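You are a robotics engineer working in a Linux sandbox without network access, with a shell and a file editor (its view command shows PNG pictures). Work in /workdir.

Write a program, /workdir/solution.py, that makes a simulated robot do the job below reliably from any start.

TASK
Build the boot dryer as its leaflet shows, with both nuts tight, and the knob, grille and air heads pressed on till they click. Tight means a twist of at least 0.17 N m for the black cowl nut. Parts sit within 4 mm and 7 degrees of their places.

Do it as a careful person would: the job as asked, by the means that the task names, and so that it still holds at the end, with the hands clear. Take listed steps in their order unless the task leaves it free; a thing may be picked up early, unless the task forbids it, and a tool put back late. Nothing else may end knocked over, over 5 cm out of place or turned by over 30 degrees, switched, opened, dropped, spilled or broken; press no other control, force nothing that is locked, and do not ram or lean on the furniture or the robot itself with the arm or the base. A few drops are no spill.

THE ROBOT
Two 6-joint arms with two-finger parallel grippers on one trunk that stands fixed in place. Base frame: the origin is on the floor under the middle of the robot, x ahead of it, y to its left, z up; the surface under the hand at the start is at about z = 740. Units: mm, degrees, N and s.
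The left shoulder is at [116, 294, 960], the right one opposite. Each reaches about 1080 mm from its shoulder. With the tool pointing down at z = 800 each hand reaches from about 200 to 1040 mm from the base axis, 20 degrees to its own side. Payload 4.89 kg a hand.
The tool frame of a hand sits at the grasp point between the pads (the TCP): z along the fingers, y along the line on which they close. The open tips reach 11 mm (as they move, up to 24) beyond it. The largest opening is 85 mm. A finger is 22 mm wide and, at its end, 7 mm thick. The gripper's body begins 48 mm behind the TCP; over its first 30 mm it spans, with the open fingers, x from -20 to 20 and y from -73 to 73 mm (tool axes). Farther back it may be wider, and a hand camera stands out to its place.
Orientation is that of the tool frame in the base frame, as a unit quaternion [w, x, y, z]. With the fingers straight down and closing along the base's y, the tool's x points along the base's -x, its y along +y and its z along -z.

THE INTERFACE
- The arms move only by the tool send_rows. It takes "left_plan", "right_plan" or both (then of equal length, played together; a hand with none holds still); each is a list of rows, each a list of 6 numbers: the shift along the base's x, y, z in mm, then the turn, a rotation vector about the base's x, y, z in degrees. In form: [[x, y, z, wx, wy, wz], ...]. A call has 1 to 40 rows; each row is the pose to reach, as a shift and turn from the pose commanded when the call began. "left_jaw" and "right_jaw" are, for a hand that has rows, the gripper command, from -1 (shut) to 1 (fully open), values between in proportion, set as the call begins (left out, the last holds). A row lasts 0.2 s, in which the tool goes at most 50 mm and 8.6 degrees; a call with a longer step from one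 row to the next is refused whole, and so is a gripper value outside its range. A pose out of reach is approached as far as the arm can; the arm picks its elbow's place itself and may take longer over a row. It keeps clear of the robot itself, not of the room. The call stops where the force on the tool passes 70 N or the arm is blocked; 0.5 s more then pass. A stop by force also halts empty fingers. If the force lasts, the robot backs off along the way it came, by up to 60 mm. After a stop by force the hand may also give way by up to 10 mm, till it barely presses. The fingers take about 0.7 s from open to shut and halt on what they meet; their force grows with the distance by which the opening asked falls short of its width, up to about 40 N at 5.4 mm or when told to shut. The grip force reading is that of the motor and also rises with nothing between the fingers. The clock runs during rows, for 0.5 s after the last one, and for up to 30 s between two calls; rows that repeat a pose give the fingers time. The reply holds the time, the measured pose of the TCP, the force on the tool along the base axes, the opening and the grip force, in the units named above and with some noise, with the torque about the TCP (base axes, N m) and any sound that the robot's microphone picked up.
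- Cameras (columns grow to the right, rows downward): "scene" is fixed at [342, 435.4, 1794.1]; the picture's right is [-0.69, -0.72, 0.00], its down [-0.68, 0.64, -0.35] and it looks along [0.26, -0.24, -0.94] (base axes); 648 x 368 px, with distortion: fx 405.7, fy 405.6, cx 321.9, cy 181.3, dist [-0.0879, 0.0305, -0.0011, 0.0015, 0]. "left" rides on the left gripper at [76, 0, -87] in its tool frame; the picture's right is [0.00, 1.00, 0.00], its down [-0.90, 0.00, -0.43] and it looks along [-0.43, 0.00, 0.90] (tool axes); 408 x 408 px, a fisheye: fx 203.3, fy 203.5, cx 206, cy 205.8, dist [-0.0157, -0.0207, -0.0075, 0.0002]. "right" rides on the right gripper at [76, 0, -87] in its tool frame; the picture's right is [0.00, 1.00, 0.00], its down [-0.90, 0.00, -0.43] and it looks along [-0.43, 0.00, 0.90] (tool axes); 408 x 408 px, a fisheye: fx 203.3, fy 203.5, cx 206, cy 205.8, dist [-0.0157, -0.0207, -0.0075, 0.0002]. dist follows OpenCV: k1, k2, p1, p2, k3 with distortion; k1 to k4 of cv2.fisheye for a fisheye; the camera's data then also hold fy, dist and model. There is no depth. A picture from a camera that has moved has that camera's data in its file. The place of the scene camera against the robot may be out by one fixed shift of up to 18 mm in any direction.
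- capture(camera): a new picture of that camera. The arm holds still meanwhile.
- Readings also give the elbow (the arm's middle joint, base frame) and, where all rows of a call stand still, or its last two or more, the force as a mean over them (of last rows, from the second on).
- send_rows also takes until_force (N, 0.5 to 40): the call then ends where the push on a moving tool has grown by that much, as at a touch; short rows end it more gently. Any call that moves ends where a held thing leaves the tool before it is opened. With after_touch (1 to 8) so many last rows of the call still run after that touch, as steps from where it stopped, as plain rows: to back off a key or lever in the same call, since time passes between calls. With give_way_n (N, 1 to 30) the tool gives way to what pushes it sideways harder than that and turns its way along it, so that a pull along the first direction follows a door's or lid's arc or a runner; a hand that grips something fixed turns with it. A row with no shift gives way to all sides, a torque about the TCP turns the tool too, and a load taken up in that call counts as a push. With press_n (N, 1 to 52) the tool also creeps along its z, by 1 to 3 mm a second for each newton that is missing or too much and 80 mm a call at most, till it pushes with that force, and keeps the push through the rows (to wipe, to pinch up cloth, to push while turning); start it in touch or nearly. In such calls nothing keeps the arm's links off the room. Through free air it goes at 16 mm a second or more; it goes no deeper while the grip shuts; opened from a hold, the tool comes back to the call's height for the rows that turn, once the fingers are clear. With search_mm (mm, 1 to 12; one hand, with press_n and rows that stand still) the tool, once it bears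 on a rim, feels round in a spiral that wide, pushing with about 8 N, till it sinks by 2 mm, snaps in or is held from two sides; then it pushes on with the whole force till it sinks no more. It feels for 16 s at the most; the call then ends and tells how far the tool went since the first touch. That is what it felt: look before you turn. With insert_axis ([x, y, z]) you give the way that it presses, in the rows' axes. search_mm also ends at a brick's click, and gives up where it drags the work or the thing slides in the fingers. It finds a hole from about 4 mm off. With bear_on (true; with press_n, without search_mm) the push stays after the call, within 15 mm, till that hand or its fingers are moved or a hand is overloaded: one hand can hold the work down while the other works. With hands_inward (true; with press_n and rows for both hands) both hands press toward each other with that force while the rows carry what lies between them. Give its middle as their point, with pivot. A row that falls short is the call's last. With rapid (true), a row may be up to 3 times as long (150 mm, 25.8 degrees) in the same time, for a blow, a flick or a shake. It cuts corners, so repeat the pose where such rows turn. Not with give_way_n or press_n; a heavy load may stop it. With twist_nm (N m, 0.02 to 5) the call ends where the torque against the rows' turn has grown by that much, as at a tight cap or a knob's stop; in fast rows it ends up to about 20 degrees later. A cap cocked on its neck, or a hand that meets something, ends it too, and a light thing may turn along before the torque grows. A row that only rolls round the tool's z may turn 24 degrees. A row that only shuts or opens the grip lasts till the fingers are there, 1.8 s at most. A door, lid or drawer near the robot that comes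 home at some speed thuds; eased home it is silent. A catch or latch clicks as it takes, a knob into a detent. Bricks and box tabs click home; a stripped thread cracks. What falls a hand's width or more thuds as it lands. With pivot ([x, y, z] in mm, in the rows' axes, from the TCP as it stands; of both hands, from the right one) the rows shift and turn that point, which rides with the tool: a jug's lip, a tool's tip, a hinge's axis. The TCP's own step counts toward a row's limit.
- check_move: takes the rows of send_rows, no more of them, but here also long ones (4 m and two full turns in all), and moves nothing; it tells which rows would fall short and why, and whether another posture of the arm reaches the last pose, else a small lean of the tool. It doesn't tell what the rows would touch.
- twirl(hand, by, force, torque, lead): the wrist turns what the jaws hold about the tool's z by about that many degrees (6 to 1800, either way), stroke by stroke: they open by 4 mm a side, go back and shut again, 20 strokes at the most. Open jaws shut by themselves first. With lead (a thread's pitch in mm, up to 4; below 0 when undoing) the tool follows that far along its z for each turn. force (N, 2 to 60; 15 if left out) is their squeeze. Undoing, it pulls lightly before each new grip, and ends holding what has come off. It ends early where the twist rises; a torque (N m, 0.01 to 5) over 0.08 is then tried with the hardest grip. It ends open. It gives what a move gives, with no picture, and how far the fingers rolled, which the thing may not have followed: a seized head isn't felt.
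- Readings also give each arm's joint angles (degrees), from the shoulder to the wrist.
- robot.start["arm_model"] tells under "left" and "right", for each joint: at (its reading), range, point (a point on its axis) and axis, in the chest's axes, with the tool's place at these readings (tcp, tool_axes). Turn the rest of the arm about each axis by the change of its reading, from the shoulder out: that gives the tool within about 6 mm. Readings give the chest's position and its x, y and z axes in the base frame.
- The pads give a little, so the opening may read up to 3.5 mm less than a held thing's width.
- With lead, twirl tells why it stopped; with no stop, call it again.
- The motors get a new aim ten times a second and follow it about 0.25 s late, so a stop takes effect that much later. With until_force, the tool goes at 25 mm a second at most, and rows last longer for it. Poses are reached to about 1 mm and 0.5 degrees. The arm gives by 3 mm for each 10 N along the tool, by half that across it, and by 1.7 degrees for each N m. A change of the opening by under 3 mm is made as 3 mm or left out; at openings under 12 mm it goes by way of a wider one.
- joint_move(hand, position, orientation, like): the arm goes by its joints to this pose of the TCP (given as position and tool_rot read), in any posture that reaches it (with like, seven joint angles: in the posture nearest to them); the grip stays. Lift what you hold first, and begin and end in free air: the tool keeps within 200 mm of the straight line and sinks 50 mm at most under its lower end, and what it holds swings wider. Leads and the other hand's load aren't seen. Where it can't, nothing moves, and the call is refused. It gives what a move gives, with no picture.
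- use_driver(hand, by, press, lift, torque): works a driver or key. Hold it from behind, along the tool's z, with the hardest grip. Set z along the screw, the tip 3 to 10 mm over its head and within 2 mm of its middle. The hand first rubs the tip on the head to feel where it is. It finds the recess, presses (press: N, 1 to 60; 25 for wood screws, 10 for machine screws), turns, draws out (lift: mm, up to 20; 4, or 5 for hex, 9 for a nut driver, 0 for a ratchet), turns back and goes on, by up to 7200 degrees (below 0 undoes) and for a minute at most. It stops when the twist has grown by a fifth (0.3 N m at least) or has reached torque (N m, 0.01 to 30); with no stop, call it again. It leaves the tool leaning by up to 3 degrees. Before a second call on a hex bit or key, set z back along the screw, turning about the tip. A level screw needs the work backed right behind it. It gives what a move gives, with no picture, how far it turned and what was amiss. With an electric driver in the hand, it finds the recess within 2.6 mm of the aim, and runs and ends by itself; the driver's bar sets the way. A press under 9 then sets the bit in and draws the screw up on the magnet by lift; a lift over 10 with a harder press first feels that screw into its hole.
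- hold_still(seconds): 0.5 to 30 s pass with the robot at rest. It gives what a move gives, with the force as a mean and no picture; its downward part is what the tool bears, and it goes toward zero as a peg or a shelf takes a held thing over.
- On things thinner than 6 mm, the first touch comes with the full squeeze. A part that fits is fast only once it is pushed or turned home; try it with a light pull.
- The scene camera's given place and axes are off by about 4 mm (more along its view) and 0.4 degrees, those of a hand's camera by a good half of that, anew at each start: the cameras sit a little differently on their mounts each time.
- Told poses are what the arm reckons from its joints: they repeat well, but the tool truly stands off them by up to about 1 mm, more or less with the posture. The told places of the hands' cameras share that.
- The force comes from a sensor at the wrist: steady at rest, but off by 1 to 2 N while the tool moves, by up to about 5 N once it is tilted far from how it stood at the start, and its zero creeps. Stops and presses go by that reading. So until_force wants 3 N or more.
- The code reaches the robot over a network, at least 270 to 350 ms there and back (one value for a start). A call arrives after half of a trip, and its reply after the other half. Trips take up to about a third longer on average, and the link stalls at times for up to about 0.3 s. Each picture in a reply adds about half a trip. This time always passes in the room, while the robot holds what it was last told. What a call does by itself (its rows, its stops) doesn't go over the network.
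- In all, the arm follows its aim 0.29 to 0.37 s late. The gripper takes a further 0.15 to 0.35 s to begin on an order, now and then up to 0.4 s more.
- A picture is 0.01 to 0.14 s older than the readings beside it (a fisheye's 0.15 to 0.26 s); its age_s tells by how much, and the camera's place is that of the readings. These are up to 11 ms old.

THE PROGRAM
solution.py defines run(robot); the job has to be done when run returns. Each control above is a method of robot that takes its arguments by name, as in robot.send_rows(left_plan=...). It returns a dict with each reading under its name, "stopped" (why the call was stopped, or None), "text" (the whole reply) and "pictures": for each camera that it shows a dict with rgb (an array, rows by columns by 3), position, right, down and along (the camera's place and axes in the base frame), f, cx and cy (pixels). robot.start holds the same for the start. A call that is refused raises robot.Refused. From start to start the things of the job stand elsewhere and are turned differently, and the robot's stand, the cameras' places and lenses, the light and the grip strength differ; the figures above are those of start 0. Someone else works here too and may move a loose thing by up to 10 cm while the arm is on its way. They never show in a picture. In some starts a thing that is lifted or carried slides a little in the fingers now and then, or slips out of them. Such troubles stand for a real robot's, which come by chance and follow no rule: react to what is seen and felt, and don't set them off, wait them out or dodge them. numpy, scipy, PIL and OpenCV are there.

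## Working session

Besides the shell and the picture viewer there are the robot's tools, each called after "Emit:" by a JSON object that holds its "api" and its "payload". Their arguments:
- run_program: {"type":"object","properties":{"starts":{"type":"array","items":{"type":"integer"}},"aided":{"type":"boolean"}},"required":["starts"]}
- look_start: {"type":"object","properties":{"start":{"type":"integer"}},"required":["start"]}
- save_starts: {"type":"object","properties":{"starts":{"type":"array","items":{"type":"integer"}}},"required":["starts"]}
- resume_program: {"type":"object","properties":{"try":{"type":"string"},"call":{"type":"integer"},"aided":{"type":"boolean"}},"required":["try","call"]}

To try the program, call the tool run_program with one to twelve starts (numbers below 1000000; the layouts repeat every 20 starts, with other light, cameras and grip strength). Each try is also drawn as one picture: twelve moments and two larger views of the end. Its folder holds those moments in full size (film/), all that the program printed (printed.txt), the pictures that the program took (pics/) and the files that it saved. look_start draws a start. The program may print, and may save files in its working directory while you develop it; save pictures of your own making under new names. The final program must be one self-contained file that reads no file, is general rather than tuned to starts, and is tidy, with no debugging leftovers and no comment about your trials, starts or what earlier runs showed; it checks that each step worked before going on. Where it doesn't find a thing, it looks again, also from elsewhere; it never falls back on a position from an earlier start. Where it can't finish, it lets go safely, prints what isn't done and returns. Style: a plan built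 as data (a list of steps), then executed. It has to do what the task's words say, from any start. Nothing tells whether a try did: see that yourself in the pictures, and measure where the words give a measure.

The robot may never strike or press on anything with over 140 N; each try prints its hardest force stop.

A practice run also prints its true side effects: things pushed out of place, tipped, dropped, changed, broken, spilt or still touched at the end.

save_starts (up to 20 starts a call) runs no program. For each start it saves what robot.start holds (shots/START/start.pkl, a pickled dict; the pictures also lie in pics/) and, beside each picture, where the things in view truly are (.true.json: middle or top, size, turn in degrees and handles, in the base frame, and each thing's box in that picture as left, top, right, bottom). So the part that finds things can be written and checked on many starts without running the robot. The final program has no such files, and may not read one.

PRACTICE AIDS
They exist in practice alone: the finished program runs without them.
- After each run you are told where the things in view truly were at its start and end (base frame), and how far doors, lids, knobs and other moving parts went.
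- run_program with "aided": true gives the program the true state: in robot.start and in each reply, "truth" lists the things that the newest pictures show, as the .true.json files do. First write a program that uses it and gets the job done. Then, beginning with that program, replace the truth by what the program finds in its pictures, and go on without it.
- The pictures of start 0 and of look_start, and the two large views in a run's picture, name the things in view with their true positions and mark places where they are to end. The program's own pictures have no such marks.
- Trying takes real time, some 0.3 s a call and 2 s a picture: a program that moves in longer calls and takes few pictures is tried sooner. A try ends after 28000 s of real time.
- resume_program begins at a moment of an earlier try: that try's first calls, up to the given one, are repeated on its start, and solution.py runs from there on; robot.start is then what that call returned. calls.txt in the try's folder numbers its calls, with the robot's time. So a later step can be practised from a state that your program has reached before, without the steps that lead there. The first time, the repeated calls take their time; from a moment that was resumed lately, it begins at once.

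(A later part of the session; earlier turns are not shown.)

Emit:
{"api": "run_program", "payload": {"starts": [120,122,125,127], "aided": true}}

```text
start 120: the program ran to its end; ended at 6731 s after 3203 calls; force stops 0; side effects: air head on the floor; air tube on the floor; air head is still touched; picture: runs/018_start120/film.png
truly, at the start (base frame, mm): fan wheel middle [469.0, 29.0, 747.0], turned -73.0 degrees; fan cowl middle [539.0, 391.0, 757.0], turned 4.0 degrees; dust filter middle [817.0, 468.0, 748.0], turned 79.0 degrees; cedar cartridge middle [499.0, 510.0, 761.0], turned 33.0 degrees; long air tube middle [746.0, 476.0, 810.0], turned -175.0 degrees; cedar cartridge middle [851.0, -210.0, 761.0], turned -33.0 degrees; long air tube middle [506.0, -123.0, 810.0], turned -129.0 degrees; cedar cartridge middle [911.0, 380.0, 761.0], turned 115.0 degrees; short air tube middle [769.0, 351.0, 785.0], turned 112.0 degrees; cedar cartridge middle [730.0, -111.0, 761.0], turned -101.0 degrees; short air tube middle [655.0, -64.0, 785.0], turned 167.0 degrees; fan grille middle [430.0, -92.0, 749.0], turned -112.0 degrees; heat knob middle [504.0, 249.0, 749.0], turned 53.0 degrees; black cowl nut middle [486.0, 117.0, 747.0], turned 89.0 degrees; black cowl nut middle [734.0, -46.0, 747.0], turned 54.0 degrees; air head middle [515.0, 182.0, 762.0], turned -162.0 degrees
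truly, at the end (base frame, mm): fan cowl middle [633.0, 186.0, 812.0], turned -90.0 degrees; dust filter middle [633.0, 186.0, 826.0], turned 72.0 degrees; long air tube middle [719.0, 187.0, 871.0], turned -175.0 degrees; cedar cartridge middle [719.0, 113.0, 816.0], turned -32.0 degrees; long air tube middle [301.0, -236.0, 15.0], turned -76.0 degrees; cedar cartridge middle [719.0, 261.0, 816.0], turned -146.0 degrees; short air tube middle [645.0, 311.0, 755.0], turned 90.0 degrees; short air tube middle [718.0, 39.0, 846.0], turned 168.0 degrees; fan grille middle [633.0, 186.0, 830.0], turned -117.0 degrees; heat knob middle [633.0, 38.0, 806.0], turned -92.0 degrees; black cowl nut middle [486.0, 117.0, 747.0], turned 89.0 degrees; black cowl nut middle [633.0, 119.0, 814.0], turned 60.0 degrees; air head middle [244.0, -185.0, 19.0], turned 40.0 degrees; air head middle [113.0, -74.0, 162.0], turned 45.0 degrees; air head middle [719.0, 187.0, 949.0], turned -165.0 degrees; air head middle [718.0, 39.0, 899.0], turned -29.0 degrees
69 Trying again: the heat knob slipped out of the fingers.
241 Trying again: the fan wheel slipped out of the fingers.
347 Trying again: the fan cowl slipped out of the fingers.
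448 Trying again: the cowl nut slipped out of the fingers.
557 Trying again: the dust filter slipped out of the fingers.
651 Trying again: the fan grille slipped out of the fingers.
752 Trying again: the cedar cartridge slipped out of the fingers.
848 Trying again: the cedar cartridge slipped out of the fingers.
935 Trying again: the cedar cartridge slipped out of the fingers.
1050 Trying again: the fingers did not close on the cedar cartridge.
1175 Trying again: the cedar cartridge slipped out of the fingers.
1268 Trying again: the short air tube slipped out of the fingers.
1369 Trying again: the short air tube slipped out of the fingers.
1404 Trying again: the short air tube is out of reach.
1414 Trying again: the short air tube is out of reach.
1419 Trying again: the short air tube is out of reach.
1424 Trying again: the short air tube is out of reach.
1428 FAILED 12 short air tube the short air tube is out of reach
1458 Trying again: the long air tube slipped out of the fingers.
2419 Trying again: the long air tube could not be taken.
3307 Trying again: the long air tube could not be taken.
3706 Trying again: the fingers did not close on the long air tube.
4629 Trying again: the long air tube could not be taken.
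5605 Trying again: the long air tube could not be taken.
6435 FAILED 14 long air tube the long air tube could not be taken
6467 Trying again: the air head slipped out of the fingers.
6625 Trying again: the air head slipped out of the fingers.

start 122: the program ran to its end; ended at 1669 s after 784 calls; force stops 0; side effects: fan cowl is still touched; picture: runs/018_start122/film.png
truly, at the start (base frame, mm): fan wheel middle [718.0, -208.0, 747.0], turned -62.0 degrees; fan cowl middle [442.0, 149.0, 757.0], turned -91.0 degrees; dust filter middle [369.0, 207.0, 748.0], turned -25.0 degrees; cedar cartridge middle [768.0, 387.0, 761.0], turned -134.0 degrees; long air tube middle [476.0, 520.0, 810.0], turned 124.0 degrees; cedar cartridge middle [634.0, -68.0, 761.0], turned -166.0 degrees; long air tube middle [712.0, -132.0, 810.0], turned 169.0 degrees; cedar cartridge middle [344.0, 300.0, 761.0], turned -171.0 degrees; short air tube middle [605.0, 355.0, 785.0], turned -63.0 degrees; cedar cartridge middle [524.0, -52.0, 761.0], turned 144.0 degrees; short air tube middle [597.0, -122.0, 785.0], turned -106.0 degrees; fan grille middle [400.0, -164.0, 749.0], turned 54.0 degrees; heat knob middle [664.0, 352.0, 749.0], turned 77.0 degrees; black cowl nut middle [430.0, 305.0, 747.0], turned 147.0 degrees; black cowl nut middle [342.0, -14.0, 747.0], turned 138.0 degrees; air head middle [344.0, 487.0, 762.0], turned 67.0 degrees
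truly, at the end (base frame, mm): 
74 Trying again: the heat knob slipped out of the fingers.
108 Trying again: the heat knob is out of reach.
125 Trying again: the heat knob is out of reach.
140 Trying again: the heat knob is out of reach.
155 Trying again: the heat knob is out of reach.
170 FAILED 0 heat knob the heat knob is out of reach
212 Trying again: the fan wheel slipped out of the fingers.
274 Trying again: the fingers did not close on the fan wheel.
338 Trying again: the fingers did not close on the fan wheel.
406 Trying again: the fingers did not close on the fan wheel.
479 Trying again: the fingers did not close on the fan wheel.
553 FAILED 1 fan wheel the fingers did not close on the fan wheel
623 Trying again: the cowl nut slipped out of the fingers.
847 Trying again: the cedar cartridge slipped out of the fingers.
1226 Trying again: the cedar cartridge slipped out of the fingers.
1323 Trying again: the cedar cartridge slipped out of the fingers.
1459 Trying again: the cedar cartridge is not seen on its place.
1662 Trying again: there is no free way.
1664 Trying again: there is no free way.
1666 Trying again: there is no free way.
1667 FAILED 9 cedar cartridge there is no free way
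1669 Traceback (most recent call last):
  File "solution.py", line 1794, in run
    try: _run(_Robot(robot))
         ~~~~^^^^^^^^^^^^^^^
  File "solution.py", line 1825, in _run
    try: persist(partial(B.attempt, step), 6)
         ~~~~~~~^^^^^^^^^^^^^^^^^^^^^^^^^^^^^
  File "solution.py", line 1696, in persist
    return action(attempt)
  File "solution.py", line 1657, in attempt
    self.install(step)
    ~~~~~~~~~~~~^^^^^^
  File "solution.py", line 1761, in g
    r = f(s, *a, **k)
  File "solution.py", line 1625, in install
    self.fetch(step)
    ~~~~~~~~~~^^^^^^
  File "solution.py", line 1535, in fetch
    self.put_down()
    ~~~~~~~~~~~~~^^
  File "solution.py", line 1761, in g
    r = f(s, *a, **k)
  File "solution.py", line 1497, in put_down
    self.hover(parkings(self.bench, arm), 30)
    ~~~~~~~~~~^^^^^^^^^^^^^^^^^^^^^^^^^^^^^^^
  File "solution.py", line 1480, in hover
    goal = self.travel(goals, above=above)
  File "solution.py", line 1805, in _travel2
    goal = next(goals); way = next(routes(B.bench, arm, goal, arm.gap, goal[2] + above))
StopIteration

start 125: the program ran to its end; ended at 3054 s after 1732 calls; force stops 0; side effects: cedar on the floor; picture: runs/018_start125/film.png
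truly, at the start (base frame, mm): fan wheel middle [320.0, -5.0, 747.0], turned 161.0 degrees; fan cowl middle [293.0, 162.0, 757.0], turned -60.0 degrees; dust filter middle [393.0, 31.0, 748.0], turned 49.0 degrees; cedar cartridge middle [395.0, 156.0, 761.0], turned 111.0 degrees; long air tube middle [621.0, 328.0, 810.0], turned 103.0 degrees; cedar cartridge middle [401.0, -49.0, 761.0], turned 16.0 degrees; long air tube middle [674.0, -201.0, 810.0], turned 77.0 degrees; cedar cartridge middle [510.0, 407.0, 761.0], turned -160.0 degrees; short air tube middle [415.0, 455.0, 785.0], turned -115.0 degrees; cedar cartridge middle [391.0, 110.0, 761.0], turned 133.0 degrees; short air tube middle [440.0, -182.0, 785.0], turned 144.0 degrees; fan grille middle [330.0, -109.0, 749.0], turned -94.0 degrees; heat knob middle [402.0, 377.0, 749.0], turned 179.0 degrees; black cowl nut middle [519.0, 448.0, 747.0], turned -91.0 degrees; black cowl nut middle [531.0, -114.0, 747.0], turned 148.0 degrees; air head middle [654.0, 433.0, 762.0], turned 60.0 degrees
truly, at the end (base frame, mm): fan cowl middle [483.0, 186.0, 812.0], turned -90.0 degrees; dust filter middle [484.0, 186.0, 826.0], turned -169.0 degrees; cedar cartridge middle [70.0, 340.0, 21.0], turned 140.0 degrees; long air tube middle [533.0, 203.0, 810.0], turned 3.0 degrees; long air tube middle [568.0, 187.0, 871.0], turned 78.0 degrees; short air tube middle [569.0, 40.0, 846.0], turned -114.0 degrees; short air tube middle [569.0, 113.0, 846.0], turned -48.0 degrees; fan grille middle [483.0, 186.0, 830.0], turned -106.0 degrees; heat knob middle [484.0, 38.0, 806.0], turned -148.0 degrees; black cowl nut middle [484.0, 119.0, 814.0], turned -91.0 degrees; black cowl nut middle [509.0, -207.0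, 747.0], turned -169.0 degrees; air head middle [569.0, 113.0, 899.0], turned 60.0 degrees; air head middle [568.0, 187.0, 949.0], turned -71.0 degrees; air head middle [516.0, -99.0, 759.0], turned 116.0 degrees; air head middle [569.0, 40.0, 899.0], turned 85.0 degrees; heel riser middle [401.0, -434.0, 746.0], turned -90.0 degrees
55 Trying again: the fingers did not close on the heat knob.
117 Trying again: the heat knob slipped out of the fingers.
270 Trying again: the fan wheel slipped out of the fingers.
367 Trying again: the fan cowl slipped out of the fingers.
459 Trying again: the cowl nut slipped out of the fingers.
562 Trying again: the dust filter slipped out of the fingers.
685 Trying again: the fan grille slipped out of the fingers.
780 Trying again: the cedar cartridge slipped out of the fingers.
896 Trying again: the cedar cartridge slipped out of the fingers.
1068 Trying again: the cedar cartridge slipped out of the fingers.
1190 Trying again: no cedar cartridge is in sight.
1254 Trying again: no cedar cartridge is in sight.
1312 Trying again: no cedar cartridge is in sight.
1369 Trying again: no cedar cartridge is in sight.
1426 Trying again: no cedar cartridge is in sight.
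1484 FAILED 10 cedar cartridge no cedar cartridge is in sight
1569 Trying again: the short air tube slipped out of the fingers.
1719 Trying again: the short air tube slipped out of the fingers.
1985 Trying again: the long air tube slipped out of the fingers.
2382 Trying again: the air head slipped out of the fingers.
2594 Trying again: the air head slipped out of the fingers.
2732 Trying again: the air head slipped out of the fingers.
2890 Trying again: the hand met something on its way down to the air head.

start 127: the program ran to its end; ended at 1827 s after 1023 calls; force stops 0; side effects: none; picture: runs/018_start127/film.png
truly, at the start (base frame, mm): fan wheel middle [573.0, -56.0, 747.0], turned -159.0 degrees; fan cowl middle [381.0, 187.0, 757.0], turned -97.0 degrees; dust filter middle [300.0, 139.0, 748.0], turned -110.0 degrees; cedar cartridge middle [418.0, 423.0, 761.0], turned 134.0 degrees; long air tube middle [647.0, 503.0, 810.0], turned -172.0 degrees; cedar cartridge middle [480.0, -211.0, 761.0], turned -132.0 degrees; long air tube middle [312.0, -208.0, 810.0], turned 103.0 degrees; cedar cartridge middle [568.0, 518.0, 761.0], turned 42.0 degrees; short air tube middle [546.0, 347.0, 785.0], turned -112.0 degrees; cedar cartridge middle [303.0, -110.0, 761.0], turned 156.0 degrees; short air tube middle [396.0, -67.0, 785.0], turned 113.0 degrees; fan grille middle [310.0, -13.0, 749.0], turned 43.0 degrees; heat knob middle [404.0, 334.0, 749.0], turned 41.0 degrees; black cowl nut middle [460.0, 339.0, 747.0], turned -104.0 degrees; black cowl nut middle [407.0, -143.0, 747.0], turned 96.0 degrees; air head middle [571.0, 464.0, 762.0], turned -90.0 degrees
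truly, at the end (base frame, mm): fan cowl middle [484.0, 185.0, 812.0], turned -90.0 degrees; dust filter middle [485.0, 185.0, 826.0], turned -107.0 degrees; long air tube middle [568.0, 187.0, 871.0], turned -173.0 degrees; long air tube middle [309.0, -220.0, 755.0], turned 149.0 degrees; cedar cartridge middle [568.0, 113.0, 816.0], turned 41.0 degrees; short air tube middle [568.0, 39.0, 846.0], turned -112.0 degrees; cedar cartridge middle [569.0, 261.0, 816.0], turned 31.0 degrees; short air tube middle [515.0, -37.0, 755.0], turned 103.0 degrees; fan grille middle [484.0, 185.0, 830.0], turned 41.0 degrees; heat knob middle [483.0, 38.0, 806.0], turned 45.0 degrees; black cowl nut middle [533.0, 575.0, 747.0], turned -39.0 degrees; black cowl nut middle [484.0, 119.0, 814.0], turned 95.0 degrees; air head middle [568.0, 187.0, 949.0], turned -91.0 degrees; air head middle [568.0, 39.0, 899.0], turned 111.0 degrees; air head middle [464.0, -138.0, 758.0], turned -124.0 degrees; heel riser middle [401.0, -434.0, 746.0], turned -90.0 degrees
71 Trying again: the heat knob slipped out of the fingers.
179 Trying again: the fan wheel slipped out of the fingers.
398 Trying again: the fan cowl slipped out of the fingers.
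493 Trying again: the cowl nut slipped out of the fingers.
574 Trying again: the dust filter slipped out of the fingers.
671 Trying again: the fan grille slipped out of the fingers.
781 Trying again: the cedar cartridge slipped out of the fingers.
877 Trying again: the cedar cartridge slipped out of the fingers.
974 Trying again: the cedar cartridge slipped out of the fingers.
1096 Trying again: the cedar cartridge slipped out of the fingers.
1182 Trying again: the cedar cartridge slipped out of the fingers.
1330 Trying again: the short air tube slipped out of the fingers.
1419 Trying again: the short air tube is out of reach.
1425 Trying again: the short air tube is out of reach.
1430 Trying again: the short air tube is out of reach.
1435 Trying again: the short air tube is out of reach.
1439 Trying again: the short air tube is out of reach.
1442 FAILED 12 short air tube the short air tube is out of reach
1471 Trying again: the long air tube slipped out of the fingers.
1548 Trying again: there is no free way.
1558 Trying again: there is no free way.
1566 Trying again: there is no free way.
1575 Trying again: there is no free way.
1582 Trying again: there is no free way.
1589 FAILED 14 long air tube there is no free way
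1622 Trying again: the air head slipped out of the fingers.
1720 Trying again: the air head slipped out of the fingers.
```

```bash
cd /workdir/runs; cat > ../dev/lg.sh <<'E'
#!/bin/bash
# lg.sh run from to : condensed log
awk -v a=${2:-0} -v b=${3:-99999} '$1>=a && $1<=b' /workdir/runs/$1/log.txt | grep -v "lower err\|until_f\|locate v\|  search \[" | sed 's/  */ /g; s/Trying again: //' | cut -c1-${4:-170}
E
chmod +x ../dev/lg.sh; ../dev/lg.sh 018_start122 0 1700 | head -120
```

```text
 38 #28 survey [573.2 148.9 739.9] -0.1 mount [-0.8 0.8 -5.2 -0.1 0.1 0. ] missing []
 38 #28 STEP 0 heat knob
 62 #35 pick True heat knob [663.4 351.7 749. ] tilt 0 hand [664.1 351.4 768.3 29.9 -0.1 -0.1] gap 27.6 true [ 0.6 -0.7 0. ] t0
 66 #37 DROP heat knob [636.8 277.2 865.1] tilt 8
 74 #41 PRINT the heat knob slipped out of the fingers.
 81 #47 suspect v11 heat knob [673.4 259.6 754. ] axis [-86. -51. 0.] m 0.95 true [-25.4 22.4 55. ] t90
 108 #61 FOUND v14 heat knob [643.5 256.1 769.2] axis [ 66. -10. -74.] tilt 138 m 0.93 true [ 4.5 25.9 39.8] t90
 108 #61 searched []
 108 #61 STEP 0 heat knob
 108 #61 PRINT the heat knob is out of reach.
 125 #62 STEP 0 heat knob
 125 #62 PRINT the heat knob is out of reach.
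 140 #63 STEP 0 heat knob
 140 #63 PRINT the heat knob is out of reach.
 155 #64 STEP 0 heat knob
 155 #64 PRINT the heat knob is out of reach.
 170 #65 STEP 0 heat knob
 170 #65 PRINT FAILED 0 heat knob the heat knob is out of reach
 185 #66 STEP 1 fan wheel
 200 #73 pick True fan wheel [ 718.2 -208.1 747. ] tilt 0 hand [ 717.9 -207.6 765.5 45. 0. 0. ] gap 36.8 true [-0.2 1.1 0. ] t0
 205 #75 DROP fan wheel [ 687.9 -141.3 913.3] tilt 9
 207 #76 z 938.4 F [-0.1, 0.4, -1.3] Mz 0.02 gap 50.8 | None | thud 
 212 #79 PRINT the fan wheel slipped out of the fingers.
 220 #84 suspect v17 fan wheel [ 669.8 -142.8 747. ] axis [ -0. -0. -100.] m 0.98 true [1.2 0.8 0. ] t180
 249 #98 FOUND v20 fan wheel [ 669.9 -142.5 747. ] axis [ -0. 0. -100.] tilt 180 m 0.89 true [1.1 0.5 0. ] t180
 249 #98 searched []
 249 #98 STEP 1 fan wheel
 274 #106 PRINT the fingers did not close on the fan wheel.
 276 #107 z 830.7 F [0.4, 0.2, -0.9] Mz 0.05 gap 0.0 | stopped in row 3 (left hand): the held thing left the tool | None 
 282 #112 suspect v23 fan wheel [ 673.3 -137.4 747. ] axis [ -0. -0. -100.] m 0.98 true [0.7 1.4 0. ] t180
 311 #126 FOUND v26 fan wheel [ 672.9 -137.2 747. ] axis [ -0. 0. -100.] tilt 180 m 0.86 true [1.1 1.2 0. ] t180
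 311 #126 searched []
 311 #126 STEP 1 fan wheel
 338 #134 PRINT the fingers did not close on the fan wheel.
 339 #135 z 830.2 F [0.1, 0.3, -0.7] Mz 0.03 gap 0.0 | stopped in row 3 (left hand): the held thing left the tool | None 
 346 #140 suspect v29 fan wheel [ 674.3 -133. 747. ] axis [ -0. -0. -100.] m 0.97 true [0.7 1. 0. ] t180
 373 #154 FOUND v32 fan wheel [ 674.7 -132.8 747. ] axis [ -0. -0. -100.] tilt 180 m 0.87 true [ 0.3 0.8 -0. ] t180
 373 #154 searched []
 373 #154 STEP 1 fan wheel
 406 #163 PRINT the fingers did not close on the fan wheel.
 407 #164 z 830.7 F [0.1, 0.4, -0.5] Mz 0.02 gap 0.0 | stopped in row 3 (left hand): the held thing left the tool | None 
 418 #169 suspect v35 fan wheel [ 675.2 -131.2 747. ] axis [ -0. -0. -100.] m 0.97 true [0.8 1.2 0. ] t180
 446 #183 FOUND v38 fan wheel [ 675.2 -130.9 747. ] axis [ -0. -0. -100.] tilt 180 m 0.86 true [0.8 0.9 0. ] t180
 446 #183 searched []
 446 #183 STEP 1 fan wheel
 479 #192 PRINT the fingers did not close on the fan wheel.
 480 #193 z 831.4 F [0.0, 0.8, -0.5] Mz 0.01 gap 0.0 | stopped in row 3 (left hand): the held thing left the tool | None 
 491 #198 suspect v41 fan wheel [ 675.5 -130.6 747. ] axis [ -0. -0. -100.] m 0.98 true [0.5 1.6 0. ] t180
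 519 #212 FOUND v44 fan wheel [ 675.6 -130.3 747. ] axis [ -0. 0. -100.] tilt 180 m 0.85 true [ 0.4 1.3 -0. ] t180
 519 #212 searched []
 519 #212 STEP 1 fan wheel
 553 #221 PRINT FAILED 1 fan wheel the fingers did not close on the fan wheel
 554 #222 z 831.3 F [0.5, 0.4, -0.9] Mz 0.05 gap 0.0 | stopped in row 3 (left hand): the held thing left the tool | None 
 565 #227 suspect v47 fan wheel [ 676. -129. 747.] axis [ -0. -0. -100.] m 0.98 true [1. 1. 0.] t179
 592 #241 FOUND v50 fan wheel [ 675.9 -129. 747. ] axis [ 0. 0. -100.] tilt 180 m 0.79 true [ 1.1 1. -0. ] t179
 592 #241 searched []
 592 #241 STEP 3 cowl nut
 611 #249 pick True cowl nut [429.5 304.7 747. ] tilt 0 hand [429.5 304.7 766.4 75.1 -0.3 0.2] gap 24.4 true [0.5 0.3 0. ] t0
 616 #251 DROP cowl nut [482.5 207.2 872.4] tilt 11
 618 #252 z 898.2 F [-0.6, 0.3, 0.9] Mz 0.04 gap 38.4 | None | thud 
 623 #255 PRINT the cowl nut slipped out of the fingers.
 639 #265 suspect v54 cowl nut [434.7 208.9 747. ] axis [ 0. 0. 100.] m 0.92 true [-4.7 96.1 0. ] t0
 684 #284 suspect v58 cowl nut [436.2 208.6 747. ] axis [ -0. -0. -100.] m 0.87 true [-6.2 96.4 0. ] t0
 727 #303 suspect v62 cowl nut [434.7 207.7 747. ] axis [ 0. 0. 100.] m 0.94 true [-4.7 97.3 0. ] t0
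 791 #338 searched ['cowl nut']
 791 #338 STEP 3 cowl nut
 806 #345 pick True cowl nut [342. -14.2 747. ] tilt 0 hand [342.5 -14.2 766.5 -0.2 -0. -0.1] gap 24.4 true [-0. 0.2 0. ] t0
 810 #348 load v73 slid [-0.4 -0. -0.6] turn [-0. -0.1 0. ] m 0.77 true [-103.1 186.2 -127.1] t0
 820 #354 inspect v74 cowl nut score 0.47 h 7.3 true [-102.5 185.4 -60.9] t0
 820 #354 STEP 7 cedar cartridge
 835 #362 pick True cedar cartridge [344.3 299.5 761. ] tilt 0 hand [344.7 299.6 795.6 0.2 0.5 -0.3] gap 19.6 true [-0.3 0.5 0. ] t0
 840 #364 DROP cedar cartridge [446.5 209.1 879.4] tilt 13
 842 #365 z 933.7 F [0.0, 0.7, -0.3] Mz 0.0 gap 33.6 | None | thud 
 847 #368 PRINT the cedar cartridge slipped out of the fingers.
 854 #373 suspect v77 cedar cartridge [474.2 227.3 750. ] axis [-54. -84. 0.] m 0.80 true [-130.2 72.7 11. ] t0
 882 #387 FOUND v80 cedar cartridge [474.7 226.7 750. ] axis [-56. -83. 0.] tilt 90 m 0.85 true [-130.7 73.3 11. ] t0
 882 #387 suspect v77 cowl nut [435. 207.9 747. ] axis [ 0. -0. -100.] m 0.72 true [-5. 97.1 0. ] t0
 930 #408 suspect v84 cowl nut [431.7 209.1 747. ] axis [ 0. 0. 100.] m 0.94 true [-1.7 95.9 0. ] t0
 974 #427 suspect v88 cowl nut [433.7 208.5 747. ] axis [ 0. 0. 100.] m 0.92 true [-3.7 96.5 0. ] t0
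 1017 #446 suspect v92 cowl nut [485.7 252.4 752.5] axis [-48. -88. -0.] m 0.78 true [-55.7 52.6 -5.5] t0
 1045 #460 suspect v92 cowl nut [478.4 271.2 807.5] axis [-47. -88. -0.] m 0.67 true [-48.4 33.8 -60.5] t0
 1091 #480 suspect v99 cowl nut [431.7 208. 747. ] axis [ 0. 0. 100.] m 0.95 true [-1.7 97. 0. ] t0
 1136 #503 suspect v104 cowl nut [432. 211.1 752.5] axis [ 87. -48. -0.] m 0.90 true [-2. 93.9 -5.5] t0
 1167 #517 FOUND v107 cowl nut [435.5 206.9 754. ] axis [ -0. -0. 100.] tilt 0 m 0.86 true [-5.5 98.1 -7. ] t0
 1167 #517 searched []
 1167 #517 STEP 7 cedar cartridge
 1184 #525 pick True cedar cartridge [766.6 386.3 761. ] tilt 0 hand [766.9 386.6 795.7 135. 0. 0.4] gap 20.0 true [1.4 0.7 0. ] t0
 1190 #528 load v110 slid [ 0.1 0. -0.3] turn [-0. 0.5 -0. ] m 0.86 true [ 16.9 -106.6 -133.1] t0
 1201 #534 inspect v111 cedar cartridge score 0.85 h 1.6 true [ 16.4 -105.5 -54.9] t0
 1201 #534 STEP 8 cedar cartridge
 1215 #542 pick True cedar cartridge [522.4 -51.9 761. ] tilt 0 hand [522.4 -52.1 795.8 135. -0. -0.1] gap 19.6 true [ 1.6 -0.1 0. ] t0
 1219 #544 DROP cedar cartridge [550.5 12.7 879.3] tilt 10
 1226 #548 PRINT the cedar cartridge slipped out of the fingers.
 1238 #553 suspect v114 cedar cartridge [603.6 -91.1 750. ] axis [-88. -47. -0.] m 0.75 true [30.4 23.1 11. ] t0
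 1263 #567 FOUND v117 cedar cartridge [603.9 -90.9 750. ] axis [86. 50. 0.] tilt 90 m 0.73 true [30.1 22.9 11. ] t0
 1263 #567 searched []
 1263 #567 STEP 8 cedar cartridge
 1279 #575 pick True cedar cartridge [632.7 -67.6 761. ] tilt 0 hand [632.6 -68. 795.7 105.2 0.1 -0.4] gap 20.0 true [ 1.3 -0.4 0. ] t0
 1283 #578 load v120 slid [ 0.1 0.2 -0.4] turn [-0.1 0.8 -0. ] m 0.95 true [ 16.9 -179.4 -133.1] t0
 1295 #584 inspect v121 cedar cartridge score 0.89 h 1.2 true [ 16.6 -180.2 -54.9] t0
 1295 #584 STEP 9 cedar cartridge
 1312 #592 pick True cedar cartridge [603.7 -90.3 750. ] tilt 90 hand [634.6 -73.3 767.2 28.6 -21.7 39.6] gap 19.6 true [30.3 22.3 11. ] t0
 1312 #592 put down cedar cartridge
 1316 #594 DROP cedar cartridge [564.3 -68.8 880.1] tilt 15
 1318 #595 z 891.0 F [-2.3, -1.8, 4.6] Mz -0.15 gap 33.6 | None | thud 
 1323 #598 PRINT the cedar cartridge slipped out of the fingers.
 1331 #604 suspect v124 cedar cartridge [600.3 -47.6 750. ] axis [87. 49. -0.] m 0.94 true [ 33.7 -20.4 11. ] t0
 1359 #618 FOUND v127 cedar cartridge [600.2 -47.5 750. ] axis [86. 50. 0.] tilt 90 m 0.64 true [ 33.8 -20.5 11. ] t0
 1359 #618 searched []
 1359 #618 STEP 9 cedar cartridge
 1372 #624 JUMP v129 cowl nut [532.8 119.9 800.9] [533.8 126.5 800.9] true [-103.8 178.5 -60.9] t0
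 1372 #624 JUMP v129 cedar cartridge [616.9 38.3 794.9] [617.9 44.8 794.9] true [ 16.1 -112.8 -54.9] t0
 1372 #624 JUMP v129 cedar cartridge [617.4 112.2 794.9] [618.5 118.7 794.9] true [ 15.5 -186.7 -54.9] t0
 1378 #626 pick True cedar cartridge [601.2 -46.9 750. ] tilt 90 hand [594.9 -50.4 766.1 30.1 0.1 -0.2] gap 19.6 true [ 32.8 -21.1 11. ] t0
 1378 #626 put down cedar cartridge
 1386 #630 load v130 slid [-0.2 -0. -0.4] turn [-0. 0.1 0. ] m 0.94 true [-65.8 -45.4 -19.2] t0
 1394 #634 laid [409.8 345.4 750. ] slope 90 hand [402.3 343.4 835.5 14.7 -0.2 -0.6]
 1400 #638 JUMP v131 cedar cartridge [389.5 340.1 750. ] [389.6 333.8 750. ] true [-66. -38.9 11. ] t0
 1409 #642 pick True cedar cartridge [410.2 339.9 750. ] tilt 90 hand [444.3 349. 767. 14.8 -11.3 43.4] gap 19.6 true [-66.2 -39.9 11. ] t0
 1409 #642 put down cedar cartridge
```

```bash
cd /workdir/runs; ../dev/lg.sh 018_start122 1409 1700; grep -A8 "^ *249 .*STEP 1" 018_start122/log.txt | cut -c1-200; sed -n '100,108p' 018_start122/calls.txt | cut -c1-300
```

```text
 1409 #642 pick True cedar cartridge [410.2 339.9 750. ] tilt 90 hand [444.3 349. 767. 14.8 -11.3 43.4] gap 19.6 true [-66.2 -39.9 11. ] t0
 1409 #642 put down cedar cartridge
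 1414 #645 load v133 slid [-0.4 0.2 -0.5] turn [-0.1 -0.7 0. ] m 0.77 true [-64.8 -12.3 -30.5] t0
 1422 #649 laid [408.8 312.3 761. ] slope 0 hand [396.8 300.6 866.5 44.8 31.3 -31.5]
 1436 #657 pick True cedar cartridge [408.6 312. 761. ] tilt 0 hand [408.7 311.1 795.7 44.9 -0.3 0.4] gap 20.0 true [-64.6 -12. 0. ] t0
 1441 #660 load v136 slid [-0.1 0.2 -0.6] turn [-0.1 -0. 0. ] m 0.96 true [ 148.7 194.3 -133.4] t0
 1452 #666 inspect v137 cedar cartridge score 0.09 h -0.7 true [150.1 194.6 -54.9] t0
 1459 #671 inspect v138 cedar cartridge score 0.16 h -3.5 true [150.2 194.9 -54.9] t0
 1459 #671 PRINT the cedar cartridge is not seen on its place.
 1514 #704 suspect v145 cedar cartridge [467.9 252.3 805. ] axis [-65. -76. 0.] m 0.54 true [-123.9 47.7 -44. ] t0
 1541 #718 suspect v145 cedar cartridge [631.1 72.2 805. ] axis [50. 87. -0.] m 0.51 true [ 2.9 -140.2 -44. ] t0
 1588 #742 suspect v153 cedar cartridge [471.2 187.5 805. ] axis [-74. -67. -0.] m 0.50 true [-127.2 112.5 -44. ] t0
 1614 #756 searched ['cedar cartridge']
 1614 #756 STEP 9 cedar cartridge
 1632 #764 pick True air head [345.5 114.2 762. ] tilt 0 hand [345.7 114. 770.4 105. -0.2 -0. ] gap 38.9 true [ -1.5 372.8 0. ] t0
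 1632 #764 put down air head
 1638 #768 load v159 slid [-0.1 0.3 -0.5] turn [-0. 0.2 0. ] m 0.87 true [-65.1 142.3 -30.5] t0
 1646 #772 laid [409.1 344.7 762. ] slope 0 hand [409.4 344.5 840. 105.1 0.1 -0.1]
 1662 #780 pick True fan cowl [440.9 148.5 757. ] tilt 0 hand [441.5 148.5 772.2 149.6 0. 0. ] gap 57.5 true [1.1 0.5 0. ] t0
 1662 #780 put down fan cowl
 1662 #780 PRINT there is no free way.
 1664 #781 STEP 9 cedar cartridge
 1664 #781 put down fan cowl
 1664 #781 PRINT there is no free way.
 1666 #782 put down fan cowl
 1666 #782 PRINT there is no free way.
 1667 #783 STEP 9 cedar cartridge
 1667 #783 put down fan cowl
 1667 #783 PRINT FAILED 9 cedar cartridge there is no free way
 1669 #784 put down fan cowl
 1669 #784 STEP 10 cedar cartridge
 1669 #784 put down fan cowl
 1669 #784 PRINT Traceback (most recent call last):
 1669 #784 END cpu 211
   249 #98 STEP 1 fan wheel
   272 #105      until_f=5 z 771.3 F [0.3, 0.3, 0.1] Mz 0.06 gap 49.9 | None | None 
   272 #105     lower err [-0.1 -0.1] -> [ 0.2  0.1 -0.5]
   274 #106 PRINT Trying again: the fingers did not close on the fan wheel.
   276 #107       z 830.7 F [0.4, 0.2, -0.9] Mz 0.05 gap 0.0 | stopped in row 3 (left hand): the held thing left the tool | None 
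   276 #107   search ['fan wheel']
   282 #112   suspect v23 fan wheel [ 673.3 -137.4  747. ] axis [  -0.   -0. -100.] m 0.98 true [0.7 1.4 0. ] t180
   311 #126   FOUND v26 fan wheel [ 672.9 -137.2  747. ] axis [  -0.    0. -100.] tilt 180 m 0.86 true [1.1 1.2 0. ] t180
   311 #126   searched []
100 260.1 s send_rows
101 264.5 s send_rows
102 265.0 s capture
103 267.5 s send_rows
104 267.9 s capture
105 272.0 s send_rows
106 274.2 s send_rows
107 275.5 s send_rows
108 275.9 s check_move
```

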